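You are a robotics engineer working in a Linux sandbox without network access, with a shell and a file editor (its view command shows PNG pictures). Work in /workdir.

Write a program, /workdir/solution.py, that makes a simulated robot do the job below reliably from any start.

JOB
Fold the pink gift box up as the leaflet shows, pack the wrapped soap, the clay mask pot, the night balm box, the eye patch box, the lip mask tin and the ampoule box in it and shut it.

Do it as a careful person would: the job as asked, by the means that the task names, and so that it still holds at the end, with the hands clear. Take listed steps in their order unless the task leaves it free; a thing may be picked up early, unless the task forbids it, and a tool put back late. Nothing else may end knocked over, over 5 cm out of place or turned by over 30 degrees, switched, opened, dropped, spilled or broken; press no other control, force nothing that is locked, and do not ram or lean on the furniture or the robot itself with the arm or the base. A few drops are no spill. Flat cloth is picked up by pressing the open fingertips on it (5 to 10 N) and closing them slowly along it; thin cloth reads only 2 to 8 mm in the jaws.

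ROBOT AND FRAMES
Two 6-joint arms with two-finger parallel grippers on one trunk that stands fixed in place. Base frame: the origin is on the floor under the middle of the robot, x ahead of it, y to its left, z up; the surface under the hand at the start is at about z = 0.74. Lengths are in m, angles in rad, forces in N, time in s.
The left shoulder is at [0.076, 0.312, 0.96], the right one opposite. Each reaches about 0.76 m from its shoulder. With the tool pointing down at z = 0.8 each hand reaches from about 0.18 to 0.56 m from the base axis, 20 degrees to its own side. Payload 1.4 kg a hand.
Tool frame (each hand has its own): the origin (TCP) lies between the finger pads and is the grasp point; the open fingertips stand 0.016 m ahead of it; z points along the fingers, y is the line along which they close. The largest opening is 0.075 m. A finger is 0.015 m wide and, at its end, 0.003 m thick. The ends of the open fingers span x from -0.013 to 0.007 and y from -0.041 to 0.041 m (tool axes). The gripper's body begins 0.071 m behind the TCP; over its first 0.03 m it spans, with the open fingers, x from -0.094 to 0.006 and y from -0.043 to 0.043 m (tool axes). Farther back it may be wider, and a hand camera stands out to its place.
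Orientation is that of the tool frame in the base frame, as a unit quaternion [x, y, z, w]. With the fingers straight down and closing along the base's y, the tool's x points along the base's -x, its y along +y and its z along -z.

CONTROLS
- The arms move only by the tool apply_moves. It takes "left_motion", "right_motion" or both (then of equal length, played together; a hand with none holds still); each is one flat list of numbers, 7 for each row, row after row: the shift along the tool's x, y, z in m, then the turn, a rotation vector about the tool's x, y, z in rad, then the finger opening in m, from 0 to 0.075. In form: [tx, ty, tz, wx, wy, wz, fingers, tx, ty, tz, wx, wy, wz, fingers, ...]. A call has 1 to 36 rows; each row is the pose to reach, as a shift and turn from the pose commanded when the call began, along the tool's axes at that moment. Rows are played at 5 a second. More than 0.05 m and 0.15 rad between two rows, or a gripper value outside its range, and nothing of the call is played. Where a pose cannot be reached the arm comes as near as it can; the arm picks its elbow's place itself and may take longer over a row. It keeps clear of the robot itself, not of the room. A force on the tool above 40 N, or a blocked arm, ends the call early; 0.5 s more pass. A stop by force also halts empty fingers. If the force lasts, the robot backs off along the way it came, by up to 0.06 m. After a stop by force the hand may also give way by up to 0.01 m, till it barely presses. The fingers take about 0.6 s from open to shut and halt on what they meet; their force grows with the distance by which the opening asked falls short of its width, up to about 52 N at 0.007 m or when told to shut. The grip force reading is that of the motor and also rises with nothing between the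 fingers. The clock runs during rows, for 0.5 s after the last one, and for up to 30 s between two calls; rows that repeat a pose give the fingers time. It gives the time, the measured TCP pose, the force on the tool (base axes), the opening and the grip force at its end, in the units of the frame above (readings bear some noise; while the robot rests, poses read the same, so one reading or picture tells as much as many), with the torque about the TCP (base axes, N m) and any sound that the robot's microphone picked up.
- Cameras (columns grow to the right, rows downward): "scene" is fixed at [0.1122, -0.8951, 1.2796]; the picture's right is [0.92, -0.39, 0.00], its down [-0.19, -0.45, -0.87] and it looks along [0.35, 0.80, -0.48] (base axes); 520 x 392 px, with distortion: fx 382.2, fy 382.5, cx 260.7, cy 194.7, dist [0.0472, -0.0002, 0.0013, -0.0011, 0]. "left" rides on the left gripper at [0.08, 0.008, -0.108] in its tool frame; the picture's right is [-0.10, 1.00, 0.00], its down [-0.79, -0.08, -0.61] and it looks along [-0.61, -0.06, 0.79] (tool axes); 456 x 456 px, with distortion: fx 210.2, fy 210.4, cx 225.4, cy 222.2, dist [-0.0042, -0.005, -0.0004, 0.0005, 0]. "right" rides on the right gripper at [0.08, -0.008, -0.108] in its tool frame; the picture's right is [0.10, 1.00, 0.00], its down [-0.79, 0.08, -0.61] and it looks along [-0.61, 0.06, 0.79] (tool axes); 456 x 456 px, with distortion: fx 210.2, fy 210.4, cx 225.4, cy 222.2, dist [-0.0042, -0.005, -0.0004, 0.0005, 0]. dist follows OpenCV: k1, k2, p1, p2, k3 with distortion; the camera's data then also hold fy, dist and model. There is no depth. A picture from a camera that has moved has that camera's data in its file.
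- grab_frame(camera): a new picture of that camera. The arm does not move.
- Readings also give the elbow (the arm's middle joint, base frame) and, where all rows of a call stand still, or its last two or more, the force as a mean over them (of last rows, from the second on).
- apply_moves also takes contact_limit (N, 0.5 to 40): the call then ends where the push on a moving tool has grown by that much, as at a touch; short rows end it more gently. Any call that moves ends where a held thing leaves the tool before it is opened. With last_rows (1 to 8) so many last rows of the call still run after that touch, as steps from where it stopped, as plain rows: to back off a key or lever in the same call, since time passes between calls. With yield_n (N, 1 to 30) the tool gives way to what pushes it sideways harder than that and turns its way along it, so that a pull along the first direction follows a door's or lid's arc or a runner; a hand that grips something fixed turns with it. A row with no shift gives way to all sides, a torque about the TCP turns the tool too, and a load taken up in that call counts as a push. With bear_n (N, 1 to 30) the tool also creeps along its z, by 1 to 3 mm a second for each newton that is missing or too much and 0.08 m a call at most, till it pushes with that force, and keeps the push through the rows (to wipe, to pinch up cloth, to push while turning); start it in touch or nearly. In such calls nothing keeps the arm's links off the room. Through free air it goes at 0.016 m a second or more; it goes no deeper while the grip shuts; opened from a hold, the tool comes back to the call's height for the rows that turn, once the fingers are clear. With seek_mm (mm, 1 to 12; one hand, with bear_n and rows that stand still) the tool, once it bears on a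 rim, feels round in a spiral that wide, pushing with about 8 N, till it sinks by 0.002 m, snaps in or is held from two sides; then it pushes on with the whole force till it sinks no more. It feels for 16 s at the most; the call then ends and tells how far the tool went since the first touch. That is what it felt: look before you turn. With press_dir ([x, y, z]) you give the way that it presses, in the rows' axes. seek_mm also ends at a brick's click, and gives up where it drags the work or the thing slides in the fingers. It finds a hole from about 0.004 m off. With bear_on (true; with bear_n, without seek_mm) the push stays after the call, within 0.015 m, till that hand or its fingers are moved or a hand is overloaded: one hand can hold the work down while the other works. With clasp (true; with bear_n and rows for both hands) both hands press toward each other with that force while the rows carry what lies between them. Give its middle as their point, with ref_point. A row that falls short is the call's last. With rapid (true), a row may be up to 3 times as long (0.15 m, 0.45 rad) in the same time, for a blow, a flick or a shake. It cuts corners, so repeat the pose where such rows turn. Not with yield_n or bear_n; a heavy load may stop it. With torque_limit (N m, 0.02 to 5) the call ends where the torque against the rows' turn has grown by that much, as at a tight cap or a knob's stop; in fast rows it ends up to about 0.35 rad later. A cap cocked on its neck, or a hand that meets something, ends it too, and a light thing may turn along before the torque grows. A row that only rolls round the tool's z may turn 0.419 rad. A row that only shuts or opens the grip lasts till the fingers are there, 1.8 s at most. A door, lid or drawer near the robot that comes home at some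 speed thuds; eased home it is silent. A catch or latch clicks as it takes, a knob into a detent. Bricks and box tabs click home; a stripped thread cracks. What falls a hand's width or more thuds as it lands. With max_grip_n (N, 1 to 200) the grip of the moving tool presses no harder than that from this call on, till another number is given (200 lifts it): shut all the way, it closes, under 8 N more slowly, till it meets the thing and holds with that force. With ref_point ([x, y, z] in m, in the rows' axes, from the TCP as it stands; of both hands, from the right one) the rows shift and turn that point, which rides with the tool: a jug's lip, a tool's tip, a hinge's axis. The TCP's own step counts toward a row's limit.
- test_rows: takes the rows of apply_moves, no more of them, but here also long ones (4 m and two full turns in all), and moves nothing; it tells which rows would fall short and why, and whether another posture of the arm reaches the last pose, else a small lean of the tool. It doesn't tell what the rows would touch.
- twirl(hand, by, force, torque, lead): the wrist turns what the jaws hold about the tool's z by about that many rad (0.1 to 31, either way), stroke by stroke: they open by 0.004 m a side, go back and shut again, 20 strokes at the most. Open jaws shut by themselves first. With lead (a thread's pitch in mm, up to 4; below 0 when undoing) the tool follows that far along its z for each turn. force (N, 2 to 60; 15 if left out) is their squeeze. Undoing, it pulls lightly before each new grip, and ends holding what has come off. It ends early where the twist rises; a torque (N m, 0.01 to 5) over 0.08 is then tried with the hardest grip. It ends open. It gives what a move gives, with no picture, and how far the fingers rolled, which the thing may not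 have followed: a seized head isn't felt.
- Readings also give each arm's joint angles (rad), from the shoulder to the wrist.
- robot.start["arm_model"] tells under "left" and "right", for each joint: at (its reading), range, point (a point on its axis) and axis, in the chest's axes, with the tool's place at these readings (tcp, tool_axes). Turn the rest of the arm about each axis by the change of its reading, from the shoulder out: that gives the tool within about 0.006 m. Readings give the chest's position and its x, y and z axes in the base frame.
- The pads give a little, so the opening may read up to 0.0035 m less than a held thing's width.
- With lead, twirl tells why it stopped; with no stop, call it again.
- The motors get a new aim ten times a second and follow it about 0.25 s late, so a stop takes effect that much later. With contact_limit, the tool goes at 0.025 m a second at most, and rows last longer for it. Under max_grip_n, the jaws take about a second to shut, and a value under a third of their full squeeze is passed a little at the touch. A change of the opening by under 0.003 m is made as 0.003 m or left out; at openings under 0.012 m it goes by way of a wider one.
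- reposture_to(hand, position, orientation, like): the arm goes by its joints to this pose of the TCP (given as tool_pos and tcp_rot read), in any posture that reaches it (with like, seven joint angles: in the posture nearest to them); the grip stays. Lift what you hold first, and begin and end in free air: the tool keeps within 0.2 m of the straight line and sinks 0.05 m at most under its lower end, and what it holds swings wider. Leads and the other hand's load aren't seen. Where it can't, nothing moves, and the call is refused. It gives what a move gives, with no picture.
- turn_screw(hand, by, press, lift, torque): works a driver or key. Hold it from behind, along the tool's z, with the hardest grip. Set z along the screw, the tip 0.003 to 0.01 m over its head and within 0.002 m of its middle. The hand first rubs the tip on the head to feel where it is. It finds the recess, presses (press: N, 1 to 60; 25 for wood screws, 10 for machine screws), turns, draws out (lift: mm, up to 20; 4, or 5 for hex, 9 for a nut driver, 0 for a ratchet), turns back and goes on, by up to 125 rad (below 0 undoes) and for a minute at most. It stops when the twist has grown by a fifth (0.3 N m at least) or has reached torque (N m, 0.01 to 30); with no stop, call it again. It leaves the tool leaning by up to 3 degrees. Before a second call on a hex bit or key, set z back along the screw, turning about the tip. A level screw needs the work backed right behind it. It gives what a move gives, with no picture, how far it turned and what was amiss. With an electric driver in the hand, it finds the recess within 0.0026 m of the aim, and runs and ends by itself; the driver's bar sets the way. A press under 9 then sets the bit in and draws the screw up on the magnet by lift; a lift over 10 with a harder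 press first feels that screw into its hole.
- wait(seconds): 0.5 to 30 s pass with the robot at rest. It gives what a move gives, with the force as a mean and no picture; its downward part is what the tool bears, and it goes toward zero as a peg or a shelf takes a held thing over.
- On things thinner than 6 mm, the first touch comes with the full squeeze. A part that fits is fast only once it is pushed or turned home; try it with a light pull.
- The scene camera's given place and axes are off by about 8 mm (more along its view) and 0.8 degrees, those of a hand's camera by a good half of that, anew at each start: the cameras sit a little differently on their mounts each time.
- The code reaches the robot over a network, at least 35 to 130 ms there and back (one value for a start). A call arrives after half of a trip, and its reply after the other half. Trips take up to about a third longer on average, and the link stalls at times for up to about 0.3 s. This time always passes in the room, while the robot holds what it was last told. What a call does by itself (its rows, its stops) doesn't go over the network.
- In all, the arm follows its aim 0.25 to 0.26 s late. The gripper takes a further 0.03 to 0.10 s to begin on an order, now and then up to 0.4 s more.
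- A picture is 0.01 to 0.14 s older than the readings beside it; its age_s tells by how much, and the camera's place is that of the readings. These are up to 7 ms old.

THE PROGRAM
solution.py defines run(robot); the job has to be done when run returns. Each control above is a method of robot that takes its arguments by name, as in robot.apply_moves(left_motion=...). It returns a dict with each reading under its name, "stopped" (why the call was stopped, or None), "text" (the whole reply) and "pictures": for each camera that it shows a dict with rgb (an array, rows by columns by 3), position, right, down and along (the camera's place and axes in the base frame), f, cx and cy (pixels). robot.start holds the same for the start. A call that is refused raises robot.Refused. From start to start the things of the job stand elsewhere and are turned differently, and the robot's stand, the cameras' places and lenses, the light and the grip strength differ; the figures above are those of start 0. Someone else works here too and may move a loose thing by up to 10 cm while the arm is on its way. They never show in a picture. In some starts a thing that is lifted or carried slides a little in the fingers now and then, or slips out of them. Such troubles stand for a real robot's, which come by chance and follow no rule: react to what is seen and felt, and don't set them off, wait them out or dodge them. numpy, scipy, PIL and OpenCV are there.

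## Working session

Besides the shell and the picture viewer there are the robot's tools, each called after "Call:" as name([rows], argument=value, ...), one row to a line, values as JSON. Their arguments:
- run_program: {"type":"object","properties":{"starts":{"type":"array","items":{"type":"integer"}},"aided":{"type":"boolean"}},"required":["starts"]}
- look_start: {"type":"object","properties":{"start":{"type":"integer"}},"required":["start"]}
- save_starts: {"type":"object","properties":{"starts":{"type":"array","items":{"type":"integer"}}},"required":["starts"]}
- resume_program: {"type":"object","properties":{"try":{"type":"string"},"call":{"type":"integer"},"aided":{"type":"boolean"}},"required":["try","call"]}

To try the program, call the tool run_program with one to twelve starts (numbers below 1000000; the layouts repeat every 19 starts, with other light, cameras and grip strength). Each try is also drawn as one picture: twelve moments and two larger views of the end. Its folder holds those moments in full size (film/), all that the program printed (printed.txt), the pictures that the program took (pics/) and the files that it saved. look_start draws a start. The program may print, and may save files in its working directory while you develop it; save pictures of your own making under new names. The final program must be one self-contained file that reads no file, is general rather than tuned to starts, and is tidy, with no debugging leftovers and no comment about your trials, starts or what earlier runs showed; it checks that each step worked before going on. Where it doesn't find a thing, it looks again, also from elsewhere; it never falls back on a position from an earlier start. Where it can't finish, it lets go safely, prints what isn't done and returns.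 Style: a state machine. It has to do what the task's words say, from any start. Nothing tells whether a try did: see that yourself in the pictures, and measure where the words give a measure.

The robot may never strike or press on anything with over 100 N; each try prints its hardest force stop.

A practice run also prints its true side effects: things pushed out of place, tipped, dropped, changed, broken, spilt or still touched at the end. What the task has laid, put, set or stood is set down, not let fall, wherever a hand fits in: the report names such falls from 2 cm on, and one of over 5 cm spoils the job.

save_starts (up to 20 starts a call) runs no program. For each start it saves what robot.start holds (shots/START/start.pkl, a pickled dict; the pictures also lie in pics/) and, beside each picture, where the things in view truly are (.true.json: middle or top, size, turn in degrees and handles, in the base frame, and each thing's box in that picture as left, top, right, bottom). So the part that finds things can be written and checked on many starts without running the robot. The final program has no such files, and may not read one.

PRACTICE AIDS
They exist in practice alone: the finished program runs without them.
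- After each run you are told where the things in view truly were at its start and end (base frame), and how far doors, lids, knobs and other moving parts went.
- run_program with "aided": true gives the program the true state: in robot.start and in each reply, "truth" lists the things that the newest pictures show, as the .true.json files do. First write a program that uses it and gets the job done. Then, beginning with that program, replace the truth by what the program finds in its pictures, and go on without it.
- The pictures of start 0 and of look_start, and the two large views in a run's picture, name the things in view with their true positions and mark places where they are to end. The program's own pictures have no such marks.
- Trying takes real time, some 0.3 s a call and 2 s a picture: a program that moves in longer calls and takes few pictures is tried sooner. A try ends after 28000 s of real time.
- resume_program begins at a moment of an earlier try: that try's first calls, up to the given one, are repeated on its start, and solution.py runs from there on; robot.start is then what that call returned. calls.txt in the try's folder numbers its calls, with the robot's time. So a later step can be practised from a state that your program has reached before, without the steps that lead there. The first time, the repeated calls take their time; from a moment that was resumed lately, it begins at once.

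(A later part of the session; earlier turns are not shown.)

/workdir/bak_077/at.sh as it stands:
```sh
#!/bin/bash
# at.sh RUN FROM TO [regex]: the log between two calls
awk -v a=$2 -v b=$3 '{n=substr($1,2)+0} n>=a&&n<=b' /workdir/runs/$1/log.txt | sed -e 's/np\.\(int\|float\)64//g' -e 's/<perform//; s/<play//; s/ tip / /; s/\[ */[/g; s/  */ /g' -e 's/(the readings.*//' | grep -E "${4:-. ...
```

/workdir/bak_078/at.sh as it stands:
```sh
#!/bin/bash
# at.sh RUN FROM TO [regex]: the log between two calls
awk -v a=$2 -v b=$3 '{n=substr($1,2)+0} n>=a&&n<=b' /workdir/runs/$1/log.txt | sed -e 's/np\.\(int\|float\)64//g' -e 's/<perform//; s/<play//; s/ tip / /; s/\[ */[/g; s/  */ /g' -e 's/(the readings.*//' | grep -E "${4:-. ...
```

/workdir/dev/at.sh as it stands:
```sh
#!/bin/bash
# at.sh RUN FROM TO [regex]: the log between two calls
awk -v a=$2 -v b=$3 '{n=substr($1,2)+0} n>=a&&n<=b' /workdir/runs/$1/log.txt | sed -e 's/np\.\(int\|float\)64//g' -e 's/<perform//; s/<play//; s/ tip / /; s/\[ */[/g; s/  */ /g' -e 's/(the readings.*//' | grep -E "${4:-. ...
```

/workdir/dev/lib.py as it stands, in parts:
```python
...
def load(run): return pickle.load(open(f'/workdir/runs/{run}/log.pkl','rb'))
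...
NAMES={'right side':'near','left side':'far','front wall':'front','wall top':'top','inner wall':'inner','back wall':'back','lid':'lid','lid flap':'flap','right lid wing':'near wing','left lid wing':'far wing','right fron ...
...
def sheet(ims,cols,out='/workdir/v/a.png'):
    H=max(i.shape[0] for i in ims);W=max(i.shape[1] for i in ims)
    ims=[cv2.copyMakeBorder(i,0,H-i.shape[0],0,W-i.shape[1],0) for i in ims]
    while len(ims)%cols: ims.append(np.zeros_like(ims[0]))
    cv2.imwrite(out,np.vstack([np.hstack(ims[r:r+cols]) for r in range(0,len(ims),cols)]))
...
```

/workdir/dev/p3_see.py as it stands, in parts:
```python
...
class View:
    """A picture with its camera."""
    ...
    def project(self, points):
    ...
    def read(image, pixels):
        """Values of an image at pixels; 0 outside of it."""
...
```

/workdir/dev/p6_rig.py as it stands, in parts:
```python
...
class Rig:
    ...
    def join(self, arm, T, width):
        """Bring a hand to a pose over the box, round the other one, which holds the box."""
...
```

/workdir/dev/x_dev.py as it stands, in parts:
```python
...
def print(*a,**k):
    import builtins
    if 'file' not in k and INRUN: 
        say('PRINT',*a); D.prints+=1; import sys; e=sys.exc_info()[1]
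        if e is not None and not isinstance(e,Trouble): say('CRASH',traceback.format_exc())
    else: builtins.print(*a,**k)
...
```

```bash
cd /workdir; W=150 dev/at.sh 079_start44 985 1035; echo; W=150 dev/at.sh 079_start49 846 885
```

```text
#985 settle<set_down l [337 -184 37] err [-1 0 -2] w 33.3 g 10 F [2 -3 1] [335 -150 0 y9 t0] near=90 far=91 front=90 top=88 inner=91 back=26 nbe=91 fb
#986 settle<set_down l [337 -184 37] err [0 0 -1] w 33.3 g 10 F [-4 7 0] [335 -150 0 y9 t0] near=90 far=91 front=90 top=88 inner=91 back=26 nbe=91 fbe
#987 set_down<deliver l [337 -186 12] err [-1 2 1] w 33.3 g 10 F [1 -1 4] [335 -150 0 y9 t0] near=90 far=91 front=90 top=88 inner=91 back=26 nbe=91 fb
#988 set_down<deliver l [337 -188 11] err [-1 0 0] w 39.3 g 0 F [-1 3 1] [335 -150 0 y9 t0] near=90 far=91 front=90 top=88 inner=91 back=26 nbe=91 fbe
#989 set_down<deliver l [337 -182 76] err [1 -4 -4] w 39.3 g 0 F [0 -1 -2] [335 -150 0 y9 t0] near=90 far=91 front=90 top=88 inner=91 back=26 nbe=91 f
#990 SEE deliver amp True | lip -2,-7 | eye -2,-13,1 | cla -2,-7 | wra -9,-18,10 | nig -1,-9,-1 | amp 0,-13,0 || amp true uvz [1 -23 11] yaw 89 tilt 0
#990 TURN pack 9 t=1594
#990 TURN shut 0 t=1594
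#990 STROKE Shut ['back', 'lid'] (1, -15)
#991 rise<fly l [331 -174 97] err [0 -4 -3] w 39.3 g 0 F [5 -8 0] [335 -150 0 y9 t0] near=90 far=91 front=90 top=88 inner=91 back=26 nbe=91 fbe=92
#992 travel<fly l [262 379 201] err [2 -1 1] w 75.0 g 0 F [3 1 0] [335 -150 0 y9 t0] near=90 back=26 lid=-1 flap=54 nw=92 fw=87 nbe=91 fbe=92
#993 travel<fly r [358 -463 115] err [-1 -4 1] w 0.0 g 42 F [-4 5 1] [335 -150 0 y9 t0] near=90 back=26 lid=-1 flap=54 nw=92 fw=87 nbe=91 fbe=92
#995 GLANCE good True 0.60 at 0.334 -0.156 8 err [-1.1 -4.3 -1.4] near 93/90 far 93/91? front 89/90? top 80/88? inner 94/91? back 28/26 flap 49/54 nw 
#995 STROKE Shut ['back', 'lid'] (1, -15)
#996 travel<join l [318 -26 137] err [-1 3 -2] w 0.0 g 35 F [-4 3 0] [335 -150 0 y9 t0] far=91 front=90 top=88 inner=91 lid=-1 flap=54 nw=92 fw=87
#997 play l [324 -63 31] err [1 2 0] w 0.0 g 35 F [-3 3 2] [335 -150 0 y9 t0] near=90 far=91 front=90 top=88 inner=91 lid=-1 flap=54 nw=92
#998 play l [325 -76 32] err [0 0 1] w 0.0 g 35 F [-3 2 2] [335 -150 0 y9 t0] near=90 far=91 front=90 top=88 inner=91 lid=-1 flap=54 nw=92
#999 play r [367 -416 62] err [-3 -1 0] w 0.0 g 42 F [1 -1 0] [335 -150 0 y9 t0] far=91 front=90 top=88 inner=91 lid=-1 flap=54 nw=92 fw=87
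#1000 settle r [369 -416 61] err [-1 -1 -1] w 0.0 g 42 F [-4 3 1] [335 -150 0 y9 t0] far=91 front=90 top=88 inner=91 lid=-1 flap=54 nw=92 fw=87
#1001 play r [350 -251 74] err [5 -28 17] w 75.0 g 0 F [-1 1 1] [335 -147 0 y9 t0] front=90 top=88 inner=91 back=90 lid=10 nw=92 nbe=91 fbe=92
#1002 play r [346 -224 61] err [2 -1 5] w 75.0 g 0 F [-1 -12 13] [336 -140 0 y9 t0] front=90 top=88 inner=91 back=91 lid=36 nw=92 nbe=96 fbe=96
#1003 play r [349 -210 66] err [6 -4 3] w 57.9 g 0 F [2 -18 14] [338 -134 0 y10 t0] front=90 top=88 inner=91 back=91 lid=36 nw=92 nbe=102 fbe=102
#1004 play l [324 -70 161] err [0 -2 3] w 0.0 g 35 F [-4 4 -1] [336 -126 0 y10 t0] top=88 back=91 lid=36 flap=54 nw=92 fw=86 nbe=102 fbe=102
#1006 GLANCE BAD True 0.76 at 0.332 -0.135 9 err [-3.9 -6.9 -0.6] near 93/90? far 93/91? front 88/90? top 81/88 inner 93/91? back 89/91 lid 38/36 flap
#1007 play r [344 -178 60] err [2 7 13] w 58.5 g 1 F [-1 -13 18] [332 -97 0 y11 t0] top=88 back=91 lid=33 flap=70 nw=92 fw=86 nbe=102 fbe=102
#1009 GLANCE BAD True 0.69 at 0.328 -0.108 10 err [-3.9 -9.2 -0.6] near 93/90? far 93/91? front 88/90? top 81/88 inner 93/91? back 89/91 lid 41/33 fla
#1010 play r [342 -158 36] err [3 -1 0] w 58.2 g 0 F [-2 -1 2] [323 -54 0 y11 t0] top=88 back=88 lid=17 flap=56 nw=92 fw=86 nbe=92 fbe=94
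#1012 GLANCE BAD False 0.36 at 0.328 -0.108 10 err [5.1 -52.2 -0.6] near 93/90? far 93/91? front 88/90? top 81/88 inner 93/91? back 89/88 lid 42/16 fl
#1013 play r [341 -152 31] err [2 5 7] w 58.5 g 1 F [-1 -4 9] [323 -50 0 y11 t0] top=88 back=90 lid=12 flap=56 nw=92 fw=86 nbe=93 fbe=94
#1014 close l [314 -33 142] err [-2 1 -2] w 0.0 g 35 F [5 -3 -1] [323 -49 0 y11 t0] top=88 back=90 lid=15 flap=56 nw=92 fw=86 nbe=93 fbe=94
#1015 settle<close l [316 -34 142] err [0 0 -1] w 0.0 g 35 F [-1 0 -3] [323 -49 0 y11 t0] top=88 back=90 lid=15 flap=56 nw=92 fw=86 nbe=93 fbe=94
#1016 close l [321 -59 109] err [0 1 2] w 0.0 g 35 F [-4 4 1] [323 -49 0 y11 t0] top=88 back=90 lid=15 flap=56 nw=92 fw=86 nbe=93 fbe=94
#1017 settle<close l [321 -60 109] err [0 -1 2] w 0.0 g 35 F [0 1 3] [323 -49 0 y11 t0] top=88 back=90 lid=15 flap=56 nw=92 fw=86 nbe=93 fbe=94
#1018 settle<close l [321 -60 107] err [0 -1 0] w 0.0 g 35 F [0 0 2] [323 -49 0 y11 t0] top=88 back=90 lid=15 flap=56 nw=92 fw=86 nbe=93 fbe=94
#1019 close r [340 -149 30] err [1 9 11] w 58.5 g 2 F [-1 -5 12] [323 -47 0 y11 t0] top=88 back=90 lid=15 flap=55 nw=92 fw=86 nbe=94 fbe=94
#1020 close l [321 -54 79] err [1 -1 1] w 0.0 g 35 F [-1 0 4] [323 -46 0 y11 t0] front=90 top=88 inner=91 back=90 lid=16 flap=86 nbe=94 fbe=94
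#1021 close r [339 -145 29] err [0 13 16] w 58.8 g 2 F [0 -8 17] [323 -43 0 y10 t0] front=90 top=88 inner=91 back=91 lid=15 flap=88 nbe=94 fbe=95
#1022 close l [322 -53 68] err [2 -1 1] w 0.0 g 35 F [-1 1 3] [323 -43 0 y10 t0] front=90 top=88 inner=91 back=91 lid=16 flap=100 nbe=97 fbe=97
#1023 settle<close l [321 -53 67] err [2 -1 0] w 0.0 g 35 F [1 1 3] [323 -43 0 y10 t0] front=90 top=88 inner=91 back=91 lid=16 flap=100 nbe=97 fbe=97
#1024 close r [339 -142 28] err [0 16 20] w 58.8 g 3 F [-2 -10 19] [323 -41 0 y10 t0] front=90 top=88 inner=91 back=91 lid=16 flap=102 nbe=100 fbe=100
#1025 close l [320 -49 59] err [1 -1 0] w 0.0 g 35 F [1 0 3] [323 -40 0 y10 t0] front=90 top=88 inner=91 back=91 lid=19 flap=107 nbe=102 fbe=102
#1026 close r [338 -136 26] err [-1 21 26] w 59.1 g 4 F [0 -10 23] [323 -36 0 y10 t0] front=90 top=88 inner=91 back=91 lid=18 flap=110 nbe=102 fbe=102
#1027 close l [312 11 95] err [4 -1 -4] w 0.0 g 35 F [4 -2 -2] [323 -36 0 y10 t0] front=90 top=88 inner=91 back=91 lid=19 flap=61 nbe=102 fbe=102
#1028 close r [338 -130 24] err [-1 27 34] w 59.4 g 6 F [-1 -12 26] [323 -31 0 y10 t0] front=90 top=88 inner=91 back=91 lid=19 flap=61 nbe=102 fbe=102
#1029 close r [336 -130 18] err [-3 28 36] w 56.4 g 0 F [-2 -14 34] [322 -29 0 y10 t0] front=90 top=88 inner=91 back=88 lid=17 flap=61 nbe=92 fbe=94
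#1030 close r [346 -161 98] err [6 1 -1] w 69.9 g 0 F [0 1 -2] [315 -21 0 y5 t0] front=90 top=88 inner=91 back=65 lid=18 flap=61 fw=86 fbe=94
#1030 TURN shut 1 t=1656
#1031 rise<fly l [310 12 95] err [2 0 -5] w 0.0 g 35 F [2 -1 -2] [315 -21 0 y5 t0] front=90 top=88 inner=91 back=65 lid=18 flap=61 nw=92 fw=86
#1032 travel<fly l [261 377 198] err [1 -3 -2] w 75.0 g 0 F [0 -1 -2] [315 -21 0 y5 t0] far=91 back=65 lid=18 flap=61 nw=92 fw=86 nbe=92 fbe=94
#1033 travel<fly r [322 -184 133] err [1 1 0] w 75.0 g 0 F [4 0 0] [315 -21 0 y5 t0] near=90 back=59 lid=20 flap=60 nw=92 fw=86 nbe=92 fbe=94
#1035 LOOK BAD False 0.40 at 0.328 -0.108 10 err [13.1 -85.2 5.4] near 93/90 far 93/91 front 88/90? top 81/88? inner 93/91? back 90/59 lid 14/20 flap 
#1035 LOOK BAD True 0.56 at 0.316 -0.043 6 err [0.4 -19.8 0.6] near 94/90 far 93/91 front 91/90? top 82/88? inner 92/91? back 59/59 lid 22/20 flap 90/
#1035 SLIDE by 30 -45 -14 haul

#846 unpin<haul l [442 -90 96] err [3 -4 -4] w 39.8 g 0 F [1 -1 -3] [346 -104 0 y9 t0] far=92 front=90 top=88 inner=91 back=24 flap=53 nw=94 fbe=93
#847 travel<fly r [260 -381 198] err [0 -1 -2] w 74.5 g 0 F [-2 1 -2] [346 -104 0 y9 t0] far=92 front=90 top=88 inner=91 back=24 flap=53 nw=94 fbe=93
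#848 travel<fly l [355 -85 139] err [2 0 -2] w 74.5 g 0 F [6 -6 0] [346 -104 0 y9 t0] near=89 far=92 front=90 top=88 inner=91 nw=94 nfe=90 fbe=93
#850 LOOK good True 0.68 at 0.345 -0.103 9 err [-1. 3.2 -0.2] near 91/89 far 93/92 front 88/90 top 92/88 inner 83/91 back 26/24? lid -4/-1? flap 53/53
#850 STROKE Shut ['back', 'lid'] (1, -15)
#851 travel<fly l [259 377 199] err [-1 -3 -1] w 74.5 g 0 F [3 0 0] [346 -104 0 y9 t0] near=89 back=24 lid=-1 flap=53 nw=94 fw=88 nbe=92 fbe=93
#852 travel<fly r [373 -409 105] err [-3 -1 -1] w 0.0 g 39 F [-4 4 1] [346 -104 0 y9 t0] near=89 back=24 lid=-1 flap=53 nw=94 fw=88 nbe=92 fbe=93
#854 GLANCE good True 0.64 at 0.346 -0.105 8 err [0. 0.8 -0.8] near 90/89 far 93/92? front 88/90? top 93/88? inner 82/91? back 26/24 lid -4/-1 flap 52
#854 STROKE Shut ['back', 'lid'] (1, -15)
#855 travel<join l [329 23 138] err [0 2 -1] w 0.0 g 36 F [-2 1 2] [346 -104 0 y9 t0] far=92 front=90 top=88 inner=91 lid=-1 flap=53 nw=94 fw=88
#856 play l [333 -13 31] err [-2 0 1] w 0.0 g 37 F [-1 2 2] [346 -104 0 y9 t0] near=89 far=92 front=90 top=88 inner=91 lid=-1 flap=53 nw=94
#857 play l [336 -25 32] err [-1 1 1] w 0.0 g 36 F [-3 4 3] [346 -104 0 y9 t0] near=89 far=92 front=90 top=88 inner=91 lid=-1 flap=53 nw=94
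#858 play r [384 -368 53] err [-2 -1 0] w 0.0 g 38 F [-1 0 2] [346 -104 0 y9 t0] near=89 far=92 front=90 top=88 inner=91 lid=-1 flap=53 nw=94
#859 play r [360 -201 73] err [2 -29 16] w 74.5 g 0 F [0 1 2] [346 -104 0 y9 t0] front=90 top=88 inner=91 back=90 lid=11 nw=94 nbe=92 fbe=93
#860 play r [356 -173 61] err [-1 -2 5] w 74.5 g 0 F [-1 -12 13] [347 -97 0 y9 t0] front=90 top=88 inner=91 back=91 lid=36 nw=94 nbe=97 fbe=97
#861 play r [358 -160 67] err [3 -5 4] w 57.3 g 0 F [-1 -20 16] [349 -91 0 y10 t0] front=90 top=88 inner=91 back=91 lid=36 nw=94 nbe=105 fbe=104
#862 play l [336 -20 160] err [1 -3 1] w 0.0 g 36 F [-3 4 -1] [347 -81 0 y11 t0] top=88 back=91 lid=36 flap=53 nw=94 fw=88 nbe=103 fbe=103
#864 GLANCE BAD True 0.67 at 0.347 -0.082 10 err [-0.8 0.6 -0.7] near 91/89? far 93/92? front 88/90? top 93/88 inner 82/91? back 89/91 lid 40/36 flap 
#865 play r [355 -125 62] err [-2 7 13] w 58.1 g 1 F [-2 -12 17] [342 -50 0 y14 t0] top=88 back=91 lid=30 flap=78 nw=94 fw=88 nbe=104 fbe=104
#867 GLANCE BAD True 0.51 at 0.346 -0.086 12 err [3.9 -33.8 -2.1] near 91/89? far 93/92? front 88/90? top 93/88 inner 82/91? back 89/91 lid 42/30 flap
#868 play r [354 -121 58] err [-4 14 21] w 58.5 g 2 F [-1 -14 22] [342 -48 0 y14 t0] top=88 back=91 lid=33 flap=75 nw=94 fw=88 nbe=105 fbe=104
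#870 GLANCE BAD True 0.46 at 0.347 -0.082 11 err [4.2 -31.8 -2.7] near 91/89? far 93/92? front 88/90? top 93/88 inner 82/91? back 89/91 lid 44/33 flap
#871 play r [354 -113 57] err [-4 18 29] w 58.9 g 3 F [0 -18 27] [340 -41 0 y15 t0] top=88 back=91 lid=31 flap=82 nw=94 fw=88 nbe=105 fbe=104
#872 close l [331 6 131] err [-2 13 -10] w 0.0 g 36 F [4 0 -1] [340 -41 0 y15 t0] top=88 inner=92 back=91 lid=36 flap=92 nw=94 nbe=105 fbe=104
#873 settle<close l [331 3 136] err [-2 10 -5] w 0.0 g 36 F [-4 9 -4] [340 -40 0 y15 t0] top=88 back=91 lid=34 flap=91 nw=94 fw=88 nbe=105 fbe=104
#874 settle<close l [333 -3 139] err [0 4 -2] w 0.0 g 36 F [-5 11 -4] [340 -38 0 y15 t0] top=88 back=91 lid=30 flap=96 nw=94 fw=88 nbe=105 fbe=104
#875 close l [340 -37 111] err [1 -4 6] w 0.0 g 36 F [-4 12 4] [340 -38 0 y15 t0] top=88 back=91 lid=34 flap=152 nw=94 fw=88 nbe=105 fbe=104
#876 settle<close l [339 -35 107] err [0 -2 2] w 0.0 g 36 F [-1 5 4] [340 -37 0 y15 t0] top=88 back=91 lid=35 flap=151 nw=94 fw=88 nbe=105 fbe=104
#877 settle<close l [338 -33 104] err [0 -1 -1] w 0.0 g 36 F [0 3 3] [340 -37 0 y15 t0] top=88 back=91 lid=36 flap=150 nw=94 fw=88 nbe=105 fbe=104
#878 close r [356 -114 48] err [-2 17 26] w 58.9 g 4 F [0 -14 24] [340 -37 0 y15 t0] top=88 back=91 lid=36 flap=150 nw=94 fw=88 nbe=105 fbe=104
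#879 close l [341 -34 85] err [4 -7 6] w 0.0 g 36 F [-3 4 10] [342 -33 0 y13 t0] top=88 back=91 lid=36 flap=150 nw=94 fw=88 nbe=105 fbe=104
#880 settle<close l [339 -31 79] err [2 -4 1] w 0.0 g 36 F [1 0 5] [342 -32 0 y12 t0] top=88 inner=92 back=91 lid=36 flap=146 nw=94 nbe=104 fbe=104
#881 settle<close l [339 -32 79] err [2 -5 1] w 0.0 g 36 F [4 -2 4] [342 -32 0 y12 t0] top=88 inner=92 back=91 lid=36 flap=146 nw=94 nbe=104 fbe=104
#882 close r [358 -114 42] err [0 17 25] w 58.9 g 4 F [0 -12 22] [342 -32 0 y12 t0] top=88 inner=92 back=91 lid=36 flap=146 nw=94 nbe=105 fbe=104
#883 close l [338 -34 77] err [1 -8 10] w 0.0 g 37 F [-1 8 15] [342 -32 0 y12 t0] top=88 inner=92 back=91 lid=36 flap=148 nw=94 nbe=105 fbe=104
#884 settle<close l [339 -37 77] err [2 -11 10] w 0.0 g 36 F [-5 7 20] [342 -32 0 y12 t0] top=88 inner=92 back=91 lid=36 flap=151 nw=94 nbe=105 fbe=10
#885 settle<close l [342 -36 76] err [5 -10 9] w 0.0 g 36 F [-4 3 20] [342 -32 0 y12 t0] top=88 inner=92 back=91 lid=36 flap=152 nw=94 nbe=105 fbe=104
```

```bash
cd /workdir; sed -n 1,75p dev/p2_box.py; cat > /tmp/t.py <<'E'
exec(open('/workdir/dev/lib.py').read())
ims=[]
for run,ns in (('079_start44',(1005,1006)),('079_start49',(863,864))):
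    L=load(run)
    for n in ns:
        for c,p in L[n]['pics'].items():
            im=(255*(p['rgb'][...,::-1]/255.)**0.7).astype(np.uint8)
            if c=='scene':
                v=View(p); u=v.project(np.array([L[n]['T']['pink gift box']['centre']])+[0,-0.04,0.06])[0].astype(int); im=cv2.resize(im[max(u[1]-60,0):u[1]+54,u[0]-57:u[0]+57],(456,456),interpolation=cv2.INTER_CUBIC)
            ims.append(im)
sheet(ims,2)
E
python3 /tmp/t.py
```

```text
# ---------------------------------------------------------------- the box

TABLE = 0.74
CARD = 0.0015                           # thickness of the card
MID = 0.00085                           # height of the creases over the table


class Panel:
    """A flat part of the blank. Measures are in mm in the flat blank: u across the
    sides, v towards the front wall, from the middle of the floor."""

    def __init__(self, parent, hinge, out, outline):
        self.parent = parent
        self.hinge = np.array([*hinge, 0.0]) / 1000
        self.out = np.array([*out, 0.0])
        self.axis = np.cross(self.out, UP)
        corners = np.array([[u, v, 0.0] for u, v in outline]) / 1000
        sides = np.roll(corners, -1, 0) - corners
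        if np.cross(sides[0], sides[1])[2] < 0:
            corners = corners[::-1]
            sides = np.roll(corners, -1, 0) - corners
        self.corners = corners
        self.normals = np.array([unit(np.cross(s, UP)) for s in sides])
        self.limits = (self.normals * corners).sum(1)
        self.length = float(((corners - self.hinge) @ self.out).max())
        rim = np.vstack([np.linspace(a, a + side, int(np.linalg.norm(side) / 0.005) + 2)
                         for a, side in zip(corners, sides)])
        self.rim = rim[(rim - self.hinge) @ self.out > 0.003] if parent else rim[:0]


def both_ways(half):
    return half + [(-u, v) for u, v in half[::-1]]


def blank_panels():
    panels = {
        "floor": Panel(None, (0, 0), (1, 0), both_ways([(96, -74.5), (96, 74.5)])),
        "front": Panel("floor", (0, 74.5), (0, 1), both_ways([(95.5, 74.5), (95.5, 126.5)])),
        "top": Panel("front", (0, 126.5), (0, 1), both_ways([(95.5, 126.5), (95.5, 131.3)])),
        "inner": Panel("top", (0, 131.3), (0, 1), both_ways([(93, 131.3), (93, 182.7)])),
        "back": Panel("floor", (0, -74.5), (0, -1), both_ways([(95.5, -126.5), (95.5, -74.5)])),
        "lid": Panel("back", (0, -126.5), (0, -1), both_ways([(92.5, -268.5), (92.5, -126.5)])),
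        "flap": Panel("lid", (0, -268.5), (0, -1), both_ways([(76.5, -313.5), (87.6, -268.5)])),
    }
    for name, s in (("near", -1), ("far", 1)):
        def mirror(outline):
            return [(s * u, v) for u, v in outline]
        panels[name] = Panel("floor", (s * 96, 0), (s, 0), mirror(
            [(96, -72.2), (148, -72.2), (148, 72.2), (96, 72.2)]))
        panels[name + " front ear"] = Panel(name, (s * 122, 72.2), (0, 1), mirror(
            [(97.6, 72.2), (146.8, 72.2), (146.8, 113), (135.7, 131.5), (97.6, 131.5)]))
        panels[name + " back ear"] = Panel(name, (s * 122, -72.2), (0, -1), mirror(
            [(97.6, -72.2), (146.8, -72.2), (146.8, -110.5), (135.7, -128.8), (97.6, -128.8)]))
        panels[name + " wing"] = Panel("lid", (s * 92.5, -197), (s, 0), mirror(
            [(92.5, -129), (136.2, -179), (136.2, -245.5), (92.5, -263.5)]))
    return panels


PANELS = blank_panels()
CREASES = [name for name in PANELS if name != "floor"]


def lineage(name):
    return [name] + lineage(PANELS[name].parent) if name else []


CARRIES = {crease: np.array([crease in lineage(name) for name in PANELS]) for crease in CREASES}


class Box:
    """Where the box stands and how far each crease is folded (rad)."""

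    def __init__(self, x, y, yaw, folds=None):
```

View /workdir/v/a.png

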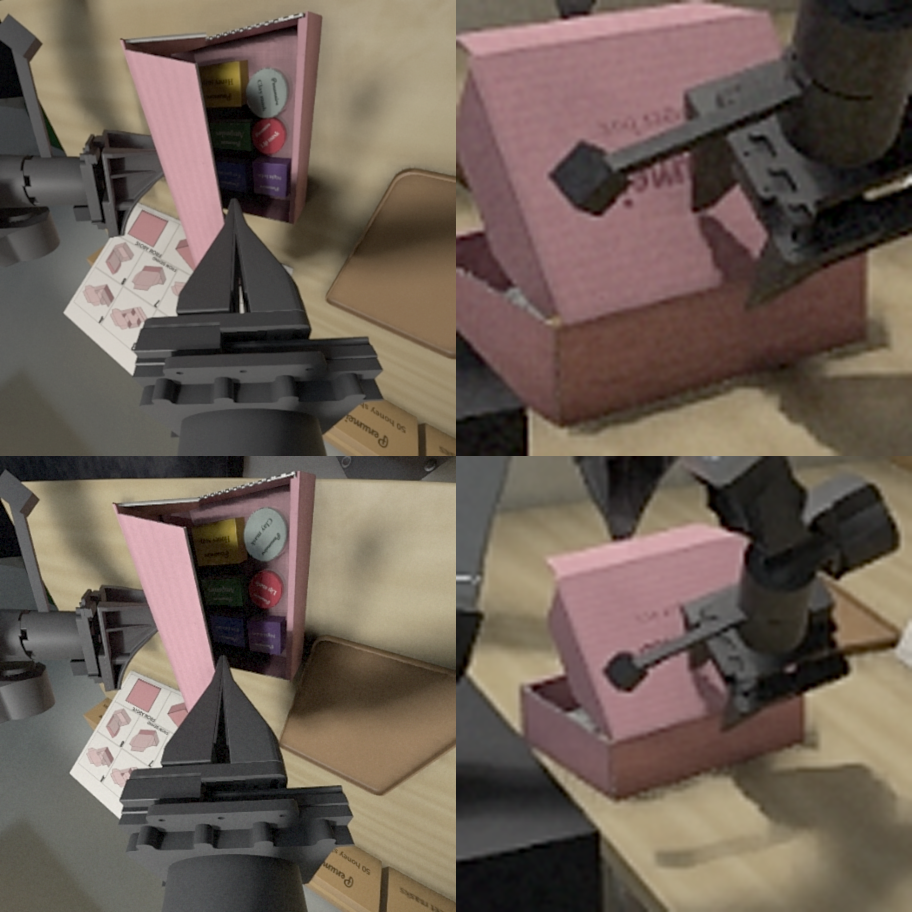

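```bash
cd /workdir; cat > /tmp/t.py <<'E'
exec(open('/workdir/dev/lib.py').read())
import re
for d in sorted(glob.glob('/workdir/runs/07[89]_start*')):
    run=d.split('/')[-1]; lines=open(d+'/log.txt').read().split('\n')
    k=[i for i,l in enumerate(lines) if 'STROKE Shut' in l]
    if len(k)<2: continue
    L=load(run); i=k[1]; kind=lines[i].split(']')[1]
    rows=[int(l.split()[0][1:]) for l in lines[i:i+14] if ' play r ' in l or ' settle r ' in l]
    n=[int(l.split()[0][1:]) for l in lines[i:i+16] if ' play l ' in l][2]-1
    T0=L[int(lines[i].split()[0][1:])]['T']; T=L[n]['T']; inv={v:k for k,v in NAMES.items()}
    g=lambda T,*ns:' '.join('%5.1f'%T[inv[x]]['now'] for x in ns)
    print(run[2:3],run[9:],kind.ljust(9),'sides',g(T0,'near','far'),'wings',g(T0,'near wing','far wing'),'ears',g(T0,'near back ear','far back ear'),'| lid',g(T,'back','lid'),'ears',g(T,'near back ear','far back ear'),'w',g(T,'near wing','far wing'),np.round(L[n]['last']['right_force']))
E
python3 /tmp/t.py
```

```text
Traceback (most recent call last):
  File "/tmp/t.py", line 9, in <module>
    n=[int(l.split()[0][1:]) for l in lines[i:i+16] if ' play l ' in l][2]-1
      ~~~~~~~~~~~~~~~~~~~~~~~~~~~~~~~~~~~~~~~~~~~~~~~~~~~~~~~~~~~~~~~~~^^^
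IndexError: list index out of range
```

```bash
cd /workdir; sed -i "s/n=\[int(l.split()\[0\]\[1:\]) for l in lines\[i:i+16\] if ' play l ' in l\]\[2\]-1/n=[int(l.split()[0][1:]) for l in lines[i:i+26] if ' play l ' in l][2]-1/" /tmp/t.py; python3 /tmp/t.py
```

```text
Traceback (most recent call last):
  File "/tmp/t.py", line 9, in <module>
    n=[int(l.split()[0][1:]) for l in lines[i:i+26] if ' play l ' in l][2]-1
      ~~~~~~~~~~~~~~~~~~~~~~~~~~~~~~~~~~~~~~~~~~~~~~~~~~~~~~~~~~~~~~~~~^^^
IndexError: list index out of range
```

```bash
cd /workdir; sed -i "s/if ' play l ' in l\]\[2\]-1/if re.search(r' (play|_bad_close)\\\\S* l ',l)][2]-1/" /tmp/t.py; grep -A12 "STROKE Shut" runs/078_start21/log.txt | cut -c1-60 | sed -n 1,22p;  python3 /tmp/t.py
```

```text
#1021 STROKE Shut ['back', 'lid'] (1, 0)
#1022   rise<fly l tip [377 -53  95] err [ 4 -5 -5] w 65.0 g
#1023   travel<fly l tip [262 382 200] err [2 2 0] w 75.0 g 
#1024   travel<fly r tip [ 356 -326  108] err [-5 -1 -3] w 0
#1026 GLANCE good True 0.65 at 0.382 -0.017 -5 err [-0.3  4.
#1026 STROKE Shut ['back', 'lid'] (1, 0)
#1027   travel<join l tip [390 112 138] err [-3  2 -2] w 0.0
#1028   play<perform l tip [389  77  30] err [-2  2 -1] w 0.
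#1029   settle<play l tip [390  75  30] err [ 0  1 -1] w 0.0
#1030   play<perform l tip [389  62  31] err [-1  0  0] w 0.
#1031   play<perform r tip [ 357 -282   54] err [-4 -2 -1] w
#1032   settle<play r tip [ 361 -283   53] err [-1 -2 -2] w 
#1033   play<perform r tip [ 376 -111   71] err [ -2 -26  15
#1034   play<perform r tip [375 -86  56] err [-3 -1  0] w 75
#1035   play<perform r tip [375 -69  60] err [-4 -1 -3] w 59
#1036   play<perform l tip [390  68 158] err [ 0 -2  0] w 0.
#1038 GLANCE good True 0.72 at 0.381 -0.014 -5 err [-0.6  3.
#1038 SABOTAGE
--
#1047 STROKE Shut ['back', 'lid'] (1, 0)
#1048   travel<fly r tip [ 366 -200  104] err [-1 -3 -5] w 7
#1050 GLANCE good True 0.50 at 0.380 -0.018 -4 err [-2.  -2.
8 21  (1, 0)   sides  90.5  90.8 wings  90.2  91.9 ears  91.5  92.0 | lid  90.5  60.5 ears  91.5  92.0 w  90.2  91.9 [-0. -2. -1.]
8 22  (1, -28) sides  91.4  90.2 wings  93.0  89.9 ears  91.8  90.9 | lid  90.5  61.6 ears  91.8  90.9 w  93.0  89.9 [ 4. -3. -1.]
8 23  (1, 0)   sides  91.5  89.2 wings  89.1  92.5 ears  90.3  92.6 | lid  90.5  58.5 ears  90.3  92.6 w  89.1  92.5 [ 1. -2. -2.]
8 26  (1, 0)   sides  91.4  90.9 wings  91.4  92.1 ears  92.0  87.8 | lid  90.5  61.7 ears  91.9  90.3 w  91.4  92.1 [ 3. -2. -2.]
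8 27  (1, 0)   sides  91.5  91.4 wings  94.9  93.5 ears  91.9  92.9 | lid  90.5  64.7 ears  91.9  92.9 w  94.9  93.5 [-5. -3.  2.]
8 31  (1, 0)   sides  90.5  89.0 wings  94.5  86.9 ears  86.4  93.1 | lid  90.5  61.5 ears  86.4  93.1 w  94.5  86.9 [-6. -3.  2.]
8 33  (1, 0)   sides  90.5  89.5 wings  88.1  91.9 ears  92.0  93.8 | lid  90.6  60.6 ears  92.0  93.8 w  88.1  91.9 [-3. -3.  3.]
8 34  (1, -15) sides  91.3  89.6 wings  92.3  86.5 ears  88.1  92.8 | lid  90.5  61.5 ears  90.8  92.8 w  92.3  86.5 [ 3. -2. -1.]
8 35  (1, -28) sides  89.1  91.5 wings  89.3  91.2 ears  91.9  90.4 | lid  90.5  61.9 ears  91.9  90.4 w  89.3  91.2 [ 4. -3. -2.]
8 36  (1, 0)   sides  90.9  89.2 wings  93.7  87.5 ears  87.7  92.3 | lid  90.5  60.0 ears  90.1  92.3 w  93.7  87.5 [-1. -3. -0.]
8 37  (1, 0)   sides  89.0  91.2 wings  92.4  91.1 ears  92.1  92.3 | lid  90.5  62.2 ears  92.1  92.3 w  92.4  91.1 [ 1. -1. -2.]
9 38  (1, 0)   sides  90.2  89.1 wings  93.5  90.7 ears  92.3  92.7 | lid  90.5  63.1 ears  92.3  92.7 w  93.5  90.7 [-1. -2. -2.]
9 39  (1, 0)   sides  91.4  89.0 wings  94.8  87.0 ears  88.3  91.9 | lid  90.5  57.3 ears  90.4  91.9 w  94.8  87.0 [-0. -2. -1.]
9 40  (1, -15) sides  91.5  91.1 wings  92.5  89.9 ears  92.5  92.6 | lid  90.5  61.2 ears  92.5  92.6 w  92.5  89.9 [ 5. -2. -1.]
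9 43  (1, 0)   sides  89.1  91.5 wings  94.1  91.5 ears  92.6  92.5 | lid  90.5  59.1 ears  92.6  92.5 w  94.1  91.5 [ 0. -2. -1.]
9 44  (1, -15) sides  89.9  91.4 wings  92.0  87.0 ears  90.9  92.5 | lid  90.9  36.2 ears 102.5 102.1 w  92.0  87.0 [  2. -18.  14.]
9 45  (1, -28) sides  89.1  91.5 wings  94.1  90.9 ears  91.8  88.4 | lid  90.5  58.6 ears  91.8  90.1 w  94.1  90.9 [ 2. -4. -1.]
9 46  (1, 0)   sides  89.9  89.1 wings  92.7  92.2 ears  91.3  92.0 | lid  90.5  55.6 ears  91.3  92.0 w  92.7  92.2 [-5. -2.  2.]
9 47  (1, -15) sides  90.5  90.4 wings  94.9  92.5 ears  92.5  93.4 | lid  90.5  59.4 ears  92.5  93.4 w  94.9  92.5 [ 5. -2. -1.]
9 48  (1, 0)   sides  91.3  89.5 wings  93.0  92.5 ears  92.1  92.1 | lid  90.5  60.8 ears  92.1  92.0 w  93.0  92.5 [ 4. -3. -1.]
9 49  (1, -15) sides  89.1  91.5 wings  93.7  88.3 ears  91.9  92.9 | lid  91.0  36.2 ears 104.6 104.4 w  93.7  88.3 [ -1. -20.  16.]
9 51  (1, 0)   sides  89.0  90.9 wings  95.1  89.0 ears  91.1  87.3 | lid  90.5  57.4 ears  91.1  90.1 w  95.1  89.0 [ 0. -2. -2.]
```

```bash
cd /workdir; cat dev/p7_fold.py
```

```text
# ---------------------------------------------------------------- strokes

PAD = 0.003                             # thickness of a fingertip
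SQUEEZE = 10.0                          # N with which it holds the edge
PRESS = 19.0                            # N with which the claw stands on the card
PULL = 5.0                              # N with which it draws the edge towards the crease


def raised(box, name):
    """The angle at which a panel's edge stands over its crease."""
    return math.degrees(box.folds[name] + (box.folds["top"] if name == "inner" else 0))


def edge_crease(box, name, between_ears):
    """A panel's crease, at the place where a hand takes its edge."""
    return Crease(box, name, between_ears if name == "inner"
                  else -0.015 * PANELS[name].axis[1] * ("wing" in name))


def kinds_of(leans, pitches):
    """Ways to hold a hand at a crease and what speaks against them: its side, lean and pitch."""
    return {(side, lean, pitch): 0.2 * abs(lean - leans[0]) + 0.1 * abs(pitch)
            for side in (1, -1) for lean in leans for pitch in pitches}


class Stroke:
    """A hand's work on the box. hover gives the pose and the opening from which it begins, poses
    its farthest poses, and play does it. Afterwards the box is looked at from over the watched
    point, where each group of outcomes lists the ways that some creases may stand."""
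    footing = [(0.0, 0.0, 0.0)]         # points that have to be over the table
    elbow = 0.0
    stay = 0.0                          # what speaks against moving the box for it
    watched, outcomes = (0.0, 0.0), ()

    def expect(self, name, low, high):
        """The stroke leaves a crease between two angles."""
        panel = PANELS[name]
        self.watched = panel.hinge[:2] * [0.33, 0.85]
        self.outcomes = [choices(3.0, **{name: (low, high)})]


def perform(rig, plan, kinds, pins=None, aids=None, arms=None):
    """Make the best of some kinds of a stroke that plan gives for a box and a kind. Meanwhile the
    other hand holds the box down by one of the pins, and helps by one of the aids, if any are
    given. It tells whether there was room for that."""
    strokes = {kind: plan(rig.model, *kind) for kind in kinds}
    ways = [Way(arm, stroke.poses(), kinds[kind], kind=kind, elbow=stroke.elbow)
            for kind, stroke in strokes.items() for arm in arms or rig.arms.values()]
    groups, stroke = [group for group in (pins, aids) if group is not None], strokes[ways[0].kind]
    deed = (type(stroke).__name__, *stroke.outcomes[0][0])
    unrest = max(rig.tries[deed] - 1, 0)
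    for way in itertools.chain(ways, *groups):          # what keeps failing is tried in other ways
        way.cost += min(2 * unrest, 8) * rig.dice.random()
    team = rig.station(ways, groups, stroke.footing, 1.5 * unrest - stroke.stay)
    rig.tries[deed] += 2                                # a stroke that breaks off counts double
    if not team:
        return False
    way, *helps = team
    arm, stroke = way.arm, plan(rig.box, *way.kind)
    rig.unseen = arm, stroke
    if pins:
        rig.pin(helps[0], 15.0)
        rig.join(arm, *stroke.hover())
    else:
        rig.clear_for(arm, rig.place @ way.poses)
        rig.reach(arm, *stroke.hover())
    rig.glance(arm)
    plan(rig.box, *way.kind).play(arm, *helps[1 if pins else 0:])
    if pins:
        rig.unpin(helps[0])
    rig.tries[deed] -= 1
    return True


class Claw(Stroke):
    """The hand as a claw for a panel that lies flat: one fingertip stands on the card inside the
    crease, and the other takes the panel's edge by friction and brings it up as the hand rolls."""

    def __init__(self, box, name, side, pitch, roll, elbow):
        self.crease = edge_crease(box, name, side * (0.025 + 0.001 * pitch))
        self.side, self.pitch, self.roll, self.elbow = side, pitch, roll, elbow
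        self.inset, self.flat = OPEN - self.crease.length - 0.009, raised(box, name) < 5
        self.footing = [self.crease.at(-0.03, 0), self.crease.at(self.crease.length + 0.015, 0)]
        self.rims = box.rims(*[panel for panel in PANELS if {name, panel} <= {*lineage(panel)}
                               or panel in lineage(name)])
        self.expect(name, 0, raised(box, name) + 40)

    def sole(self, width, share):
        """A point between the inner fingertip (share 0) and the outer one (1), tool frame."""
        return np.array([0.0015 - 0.0055 * np.sign(self.pitch),
                         self.side * (width / 2 + PAD) * (1 - 2 * share), 0.016])

    def pose(self, roll, width=OPEN, share=0.0, place=None):
        if place is None:
            place = self.crease.at(-self.inset - PAD, 0)
        return tool_at(place, self.crease.grip(90 + roll, self.side, self.pitch),
                       self.sole(width, share))

    def hover(self):
        return shifted(self.pose(0), 0.07 * UP), OPEN

    def poses(self):
        return [self.pose(0), self.hover()[0], self.pose(self.roll, 0.06)]

    def fits(self, roll):
        """Whether the hand keeps clear of the other panels."""
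        return not touches([self.pose(0), self.pose(roll, 0.06)], 0.07, self.rims, 0.005)

    def press(self, arm, rolls, share, opening=None, force=PRESS, pull=0.0, **options):
        """Roll about the point that the hand stands on, wherever that has got to."""
        now = arm.get("gripper_width")
        place = carry(arm.tool(), self.sole(now, share))
        arm.move(*[arm.pressing(self.pose(roll, opening or now, share, place), place,
                                force * UP + pull * min(roll / 25, 1) * (self.crease.out + 0.5 * UP))
                   for roll in rolls], turn_step=0.149, **options)
        arm.keep(None, force)

    def bite(self, arm):
        """Close till the fingers stall on the edge."""
        for over in (-0.002, -0.006, -0.01):
            arm.move(width=self.inset + self.crease.length + over, hold=2, max_grip_n=25)
            if arm.get("grip_force") > 9:
                break

    def play(self, arm):
        last = max(r for r in range(self.roll, 49)
                   if r == self.roll or self.fits(r) and arm.reaches(self.pose(r, 0.06)))
        inward = unit((arm.kin.base - self.crease.point) * [1, 1, 0]) @ self.crease.out
        roll = (-1.0 if self.flat else 1.7) + inward                        # the arm gives way
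        arm.touch(self.pose(roll))
        arm.trim = np.zeros(3)
        self.press(arm, [roll], 0.4 * self.flat)
        arm.feel(self.sole(OPEN, 0), TABLE + CARD)
        self.bite(arm)
        self.press(arm, [roll + 6], 0, width=self.crease.length - 0.002, max_grip_n=SQUEEZE)
        self.press(arm, np.linspace(roll + 6, last, 7)[1:], 0,
                   pull=np.interp(inward, [-0.85, -0.5, 0.5], [0.0, 0.8 * PULL, PULL]))
        down = arm.tool()[:3, 2]
        roll = math.degrees(math.atan2(down @ self.crease.out, -down[2]))
        arm.width = arm.get("gripper_width")
        self.press(arm, [roll], 0, OPEN, 8, width=OPEN, max_grip_n=200)
        arm.trim, place = np.zeros(3), carry(arm.tool(), self.sole(OPEN, 0))
        arm.move(self.pose(roll, place=place + 0.012 * UP), self.pose(0, place=place + 0.08 * UP),
                 step=0.02)


def claw_up(rig, name):
    """Bring a flat panel's edge off the table, with as long a roll as there is room for."""
    return perform(rig, lambda box, *kind: Claw(box, name, *kind),
                   {(side, pitch, roll, elbow): cost + (pitch < 0) + 6 * (side < 0)
                    for roll, elbow, cost in ((40, 1.15, 0), (31, 1.05, 3), (26, 0.85, 9))
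                    for pitch in (8, -8) for side in (1, -1)
                    if Claw(rig.model, name, side, pitch, roll, elbow).fits(roll) or roll < 30},
                   arms=[rig.right])


class Pinch(Stroke):
    """The hand holds a panel by its faces, over its edge, and swings it about the crease."""
    LIFT = 0.005                        # the crease is held a little off the table

    def __init__(self, box, name, side, pitch, last):
        self.crease, self.angle = edge_crease(box, name, 0.0), raised(box, name)
        self.side, self.pitch, self.last = side, pitch, last
        self.first = float(np.clip(52 + self.angle, 55, max(self.angle, 80)))
        edge = self.crease.at(self.crease.length, self.angle)
        room = (edge[2] - TABLE - 0.003) / self.crease.way(self.first)[2]
        self.depth = min(room - 0.006 * abs(math.sin(math.radians(pitch))), 0.02)
        self.footing = [self.crease.at(-0.02, 0)]
        self.expect(name, 0, 100)

    def pose(self, angle, lift=0.0, aside=0.0):
        """With the panel's edge between the fingers, at an angle of the panel."""
        R = self.crease.grip(max(angle, self.first), self.side, self.pitch)
        edge = self.crease.at(self.crease.length, angle) + lift * UP
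        return tool_at(edge - self.depth * self.crease.way(max(angle, self.first))
                       + aside * R[:, 1] * self.side, R)

    def approach(self):
        """Over the edge and round it, with the outer finger just clear of it."""
        T = self.pose(self.angle, aside=0.008)
        ends = carry(T, [[x, y, TIP[2]] for x in (-0.004, 0.007) for y in (-0.025, 0.025)])
        T = shifted(T, UP * max(TABLE + 0.003 - ends[:, 2].min(), 0.0))
        return [shifted(T, 0.075 * UP), shifted(T, 0.015 * UP - 0.012 * T[:3, 2]), T]

    def hover(self):
        return self.approach()[0], 0.044

    def poses(self):
        return self.approach() + [self.pose(a, self.LIFT)
                                  for a in np.linspace(self.first, self.last, 5)]

    def play(self, arm):
        _, near, T = self.approach()
        arm.move(near, hold=1)
        arm.settle()
        arm.move(T, step=0.01)
        arm.move((self.pose(self.angle), 0.018), step=0.004)
        arm.move(width=0, hold=2, max_grip_n=12)
        angles = np.linspace(self.angle, self.last, int(abs(self.last - self.angle) / 8) + 2)
        arm.move(*[self.pose(a, self.LIFT * min(k / 3, 1)) for k, a in enumerate(angles)][1:],
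                 hold=2, max_grip_n=35)
        rest = max(0.53 * self.last + 3, self.first)
        arm.move(*[self.pose(a, 0.5 * self.LIFT) for a in np.linspace(self.last, rest, 8)[1:]])
        arm.move(width=0.04, hold=1, max_grip_n=200)
        arm.move(shifted(arm.goal, 0.04 * self.crease.way(rest)))


def swing_up(rig, name, *lasts):
    """Pinch a panel whose edge is off the table and fold it to the first of some angles that
    there is room for."""
    return perform(rig, lambda box, *kind: Pinch(box, name, *kind),
                   {(side, pitch, last): 0.2 * abs(pitch) + 5 * k for k, last in enumerate(lasts)
                    for side in (1, -1) for pitch in (0, 15, -15, 28, -28)}, arms=[rig.right])


class Clamp(Stroke):
    """One fingertip stands on the card behind a panel that is up, and the other one lays the
    panel down flat towards it."""
    RADIUS = 0.03                       # of the place where the outer fingertip pushes

    def __init__(self, box, name, side, pitch):
        self.crease, self.side, self.pitch = edge_crease(box, name, 0.0), side, pitch
        self.inset = self.crease.length + 0.007
        self.place = self.crease.at(-self.inset - PAD, 0)
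        self.footing = [self.place]
        self.expect(name, 20, 110)

    def pose(self, roll, width, place):
        sole = [0.0015 - 0.0055 * np.sign(self.pitch), self.side * (width / 2 + PAD), TIP[2]]
        return tool_at(place, self.crease.grip(90 + roll, self.side, self.pitch), sole), width

    def at(self, angle, place):
        """With the outer fingertip on the panel at an angle of it."""
        out, up, _ = self.RADIUS * heading(angle) + [self.inset, 0, 0]
        return self.pose(math.degrees(math.atan2(up, out)), math.hypot(out, up), place)

    def poses(self):
        T = self.pose(7, OPEN, self.place)[0]
        return [shifted(T, 0.014 * self.crease.out + z * UP) for z in (0.08, 0.011)] + [T] + [
            self.at(angle, self.place)[0] for angle in (90, 125, 180)]

    def hover(self):
        return self.poses()[0], OPEN

    def play(self, arm):
        over, beside, T = self.poses()[:3]
        arm.move(beside, step=0.025)
        arm.bear(T, self.place, 10.0)
        place = self.place + (arm.tool()[2, 3] - T[2, 3]) * UP
        rows = [self.pose(20, OPEN, place)] + [self.at(a, place) for a in range(60, 186, 8)]
        path = [(arm.pressing(T, place, 10 * UP), width) for T, width in rows]
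        arm.move(*path, hold=4, max_grip_n=200)
        arm.move(*path[::-1])
        arm.lift_off()
        arm.move(over)


def clamp_down(rig, name):
    return perform(rig, lambda box, *kind: Clamp(box, name, *kind),
                   {(side, pitch): 0.1 * abs(pitch) for side in (1, -1)
                    for pitch in (0, 12, -12, 24, -24)}, arms=[rig.right])


class Scoop(Stroke):
    """The pad of one open finger takes a panel's edge, which is off the table, and carries it round
    the crease; past the upright, the fingertip presses the panel down."""

    def __init__(self, box, name, side, lean, pitch):
        self.crease = edge_crease(box, name, side * (0.012 + 0.0005 * pitch))
        self.side, self.axes = side, self.crease.grip(90 - lean, side, pitch)
        self.first, self.last = raised(box, name), 168 if name == "inner" else 172
        self.depth = min(self.crease.at(self.crease.length, self.first)[2] - TABLE - 0.004, 0.012)
        self.expect(name, 0, 110)
        self.outcomes += [choices(5.0, **{ear: (-25, 10)}) for ear, panel in PANELS.items()
                          if panel.parent == name and abs(box.folds[ear]) < 0.5]

    def pose(self, angle, push=0.0):
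        crease = self.crease
        depth = np.interp(angle, [self.first, max(70, self.first + 1)], [self.depth, 0.012])
        return tool_at(crease.at(crease.length, angle) - depth * crease.way(max(angle, 90))
                       - push * crease.out, self.axes, [0.0015, -self.side * OPEN / 2, TIP[2]])

    def approach(self):
        return [shifted(self.pose(self.first, -0.012), z * UP) for z in (0.075, 0.006, 0.0)]

    def hover(self):
        return self.approach()[0], OPEN

    def path(self, last):
        angles = np.linspace(self.first, last, int((last - self.first) / 7) + 2)
        pushes = np.interp(angles, [30, 60, 120, 160], [0.014, 0.008, 0.006, 0.0])
        return list(map(self.pose, angles, pushes))

    def retreat(self, last):
        """Let the panel come back to where it stays."""
        return [*map(self.pose, np.linspace(last, 88, 9)[1:]), self.pose(88, -0.006),
                shifted(self.pose(88, -0.006), 0.05 * UP)]

    def poses(self):
        return self.approach()[::2] + self.path(self.last)[::-5] + self.retreat(self.last)[-1:]

    def play(self, arm):
        _, near, down = self.approach()
        arm.move(near, step=0.025, hold=1)
        arm.settle()
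        arm.move(down, self.path(150)[0], step=0.01, hold=1)
        arm.move(*self.path(150))
        for angle in np.linspace(150, self.last, 6)[1:]:
            arm.move(self.pose(angle))
            if arm.get("force")[2] > 20:
                break
        arm.move(hold=6)
        arm.move(*self.retreat(angle))


def scoop_side(rig, name):
    return perform(rig, lambda box, *kind: Scoop(box, name, *kind), kinds_of((15, 7), (0, 15, -15)),
                   rig.holds(later=[{name: math.radians(a)} for a in (90, 125, 172)]))
```

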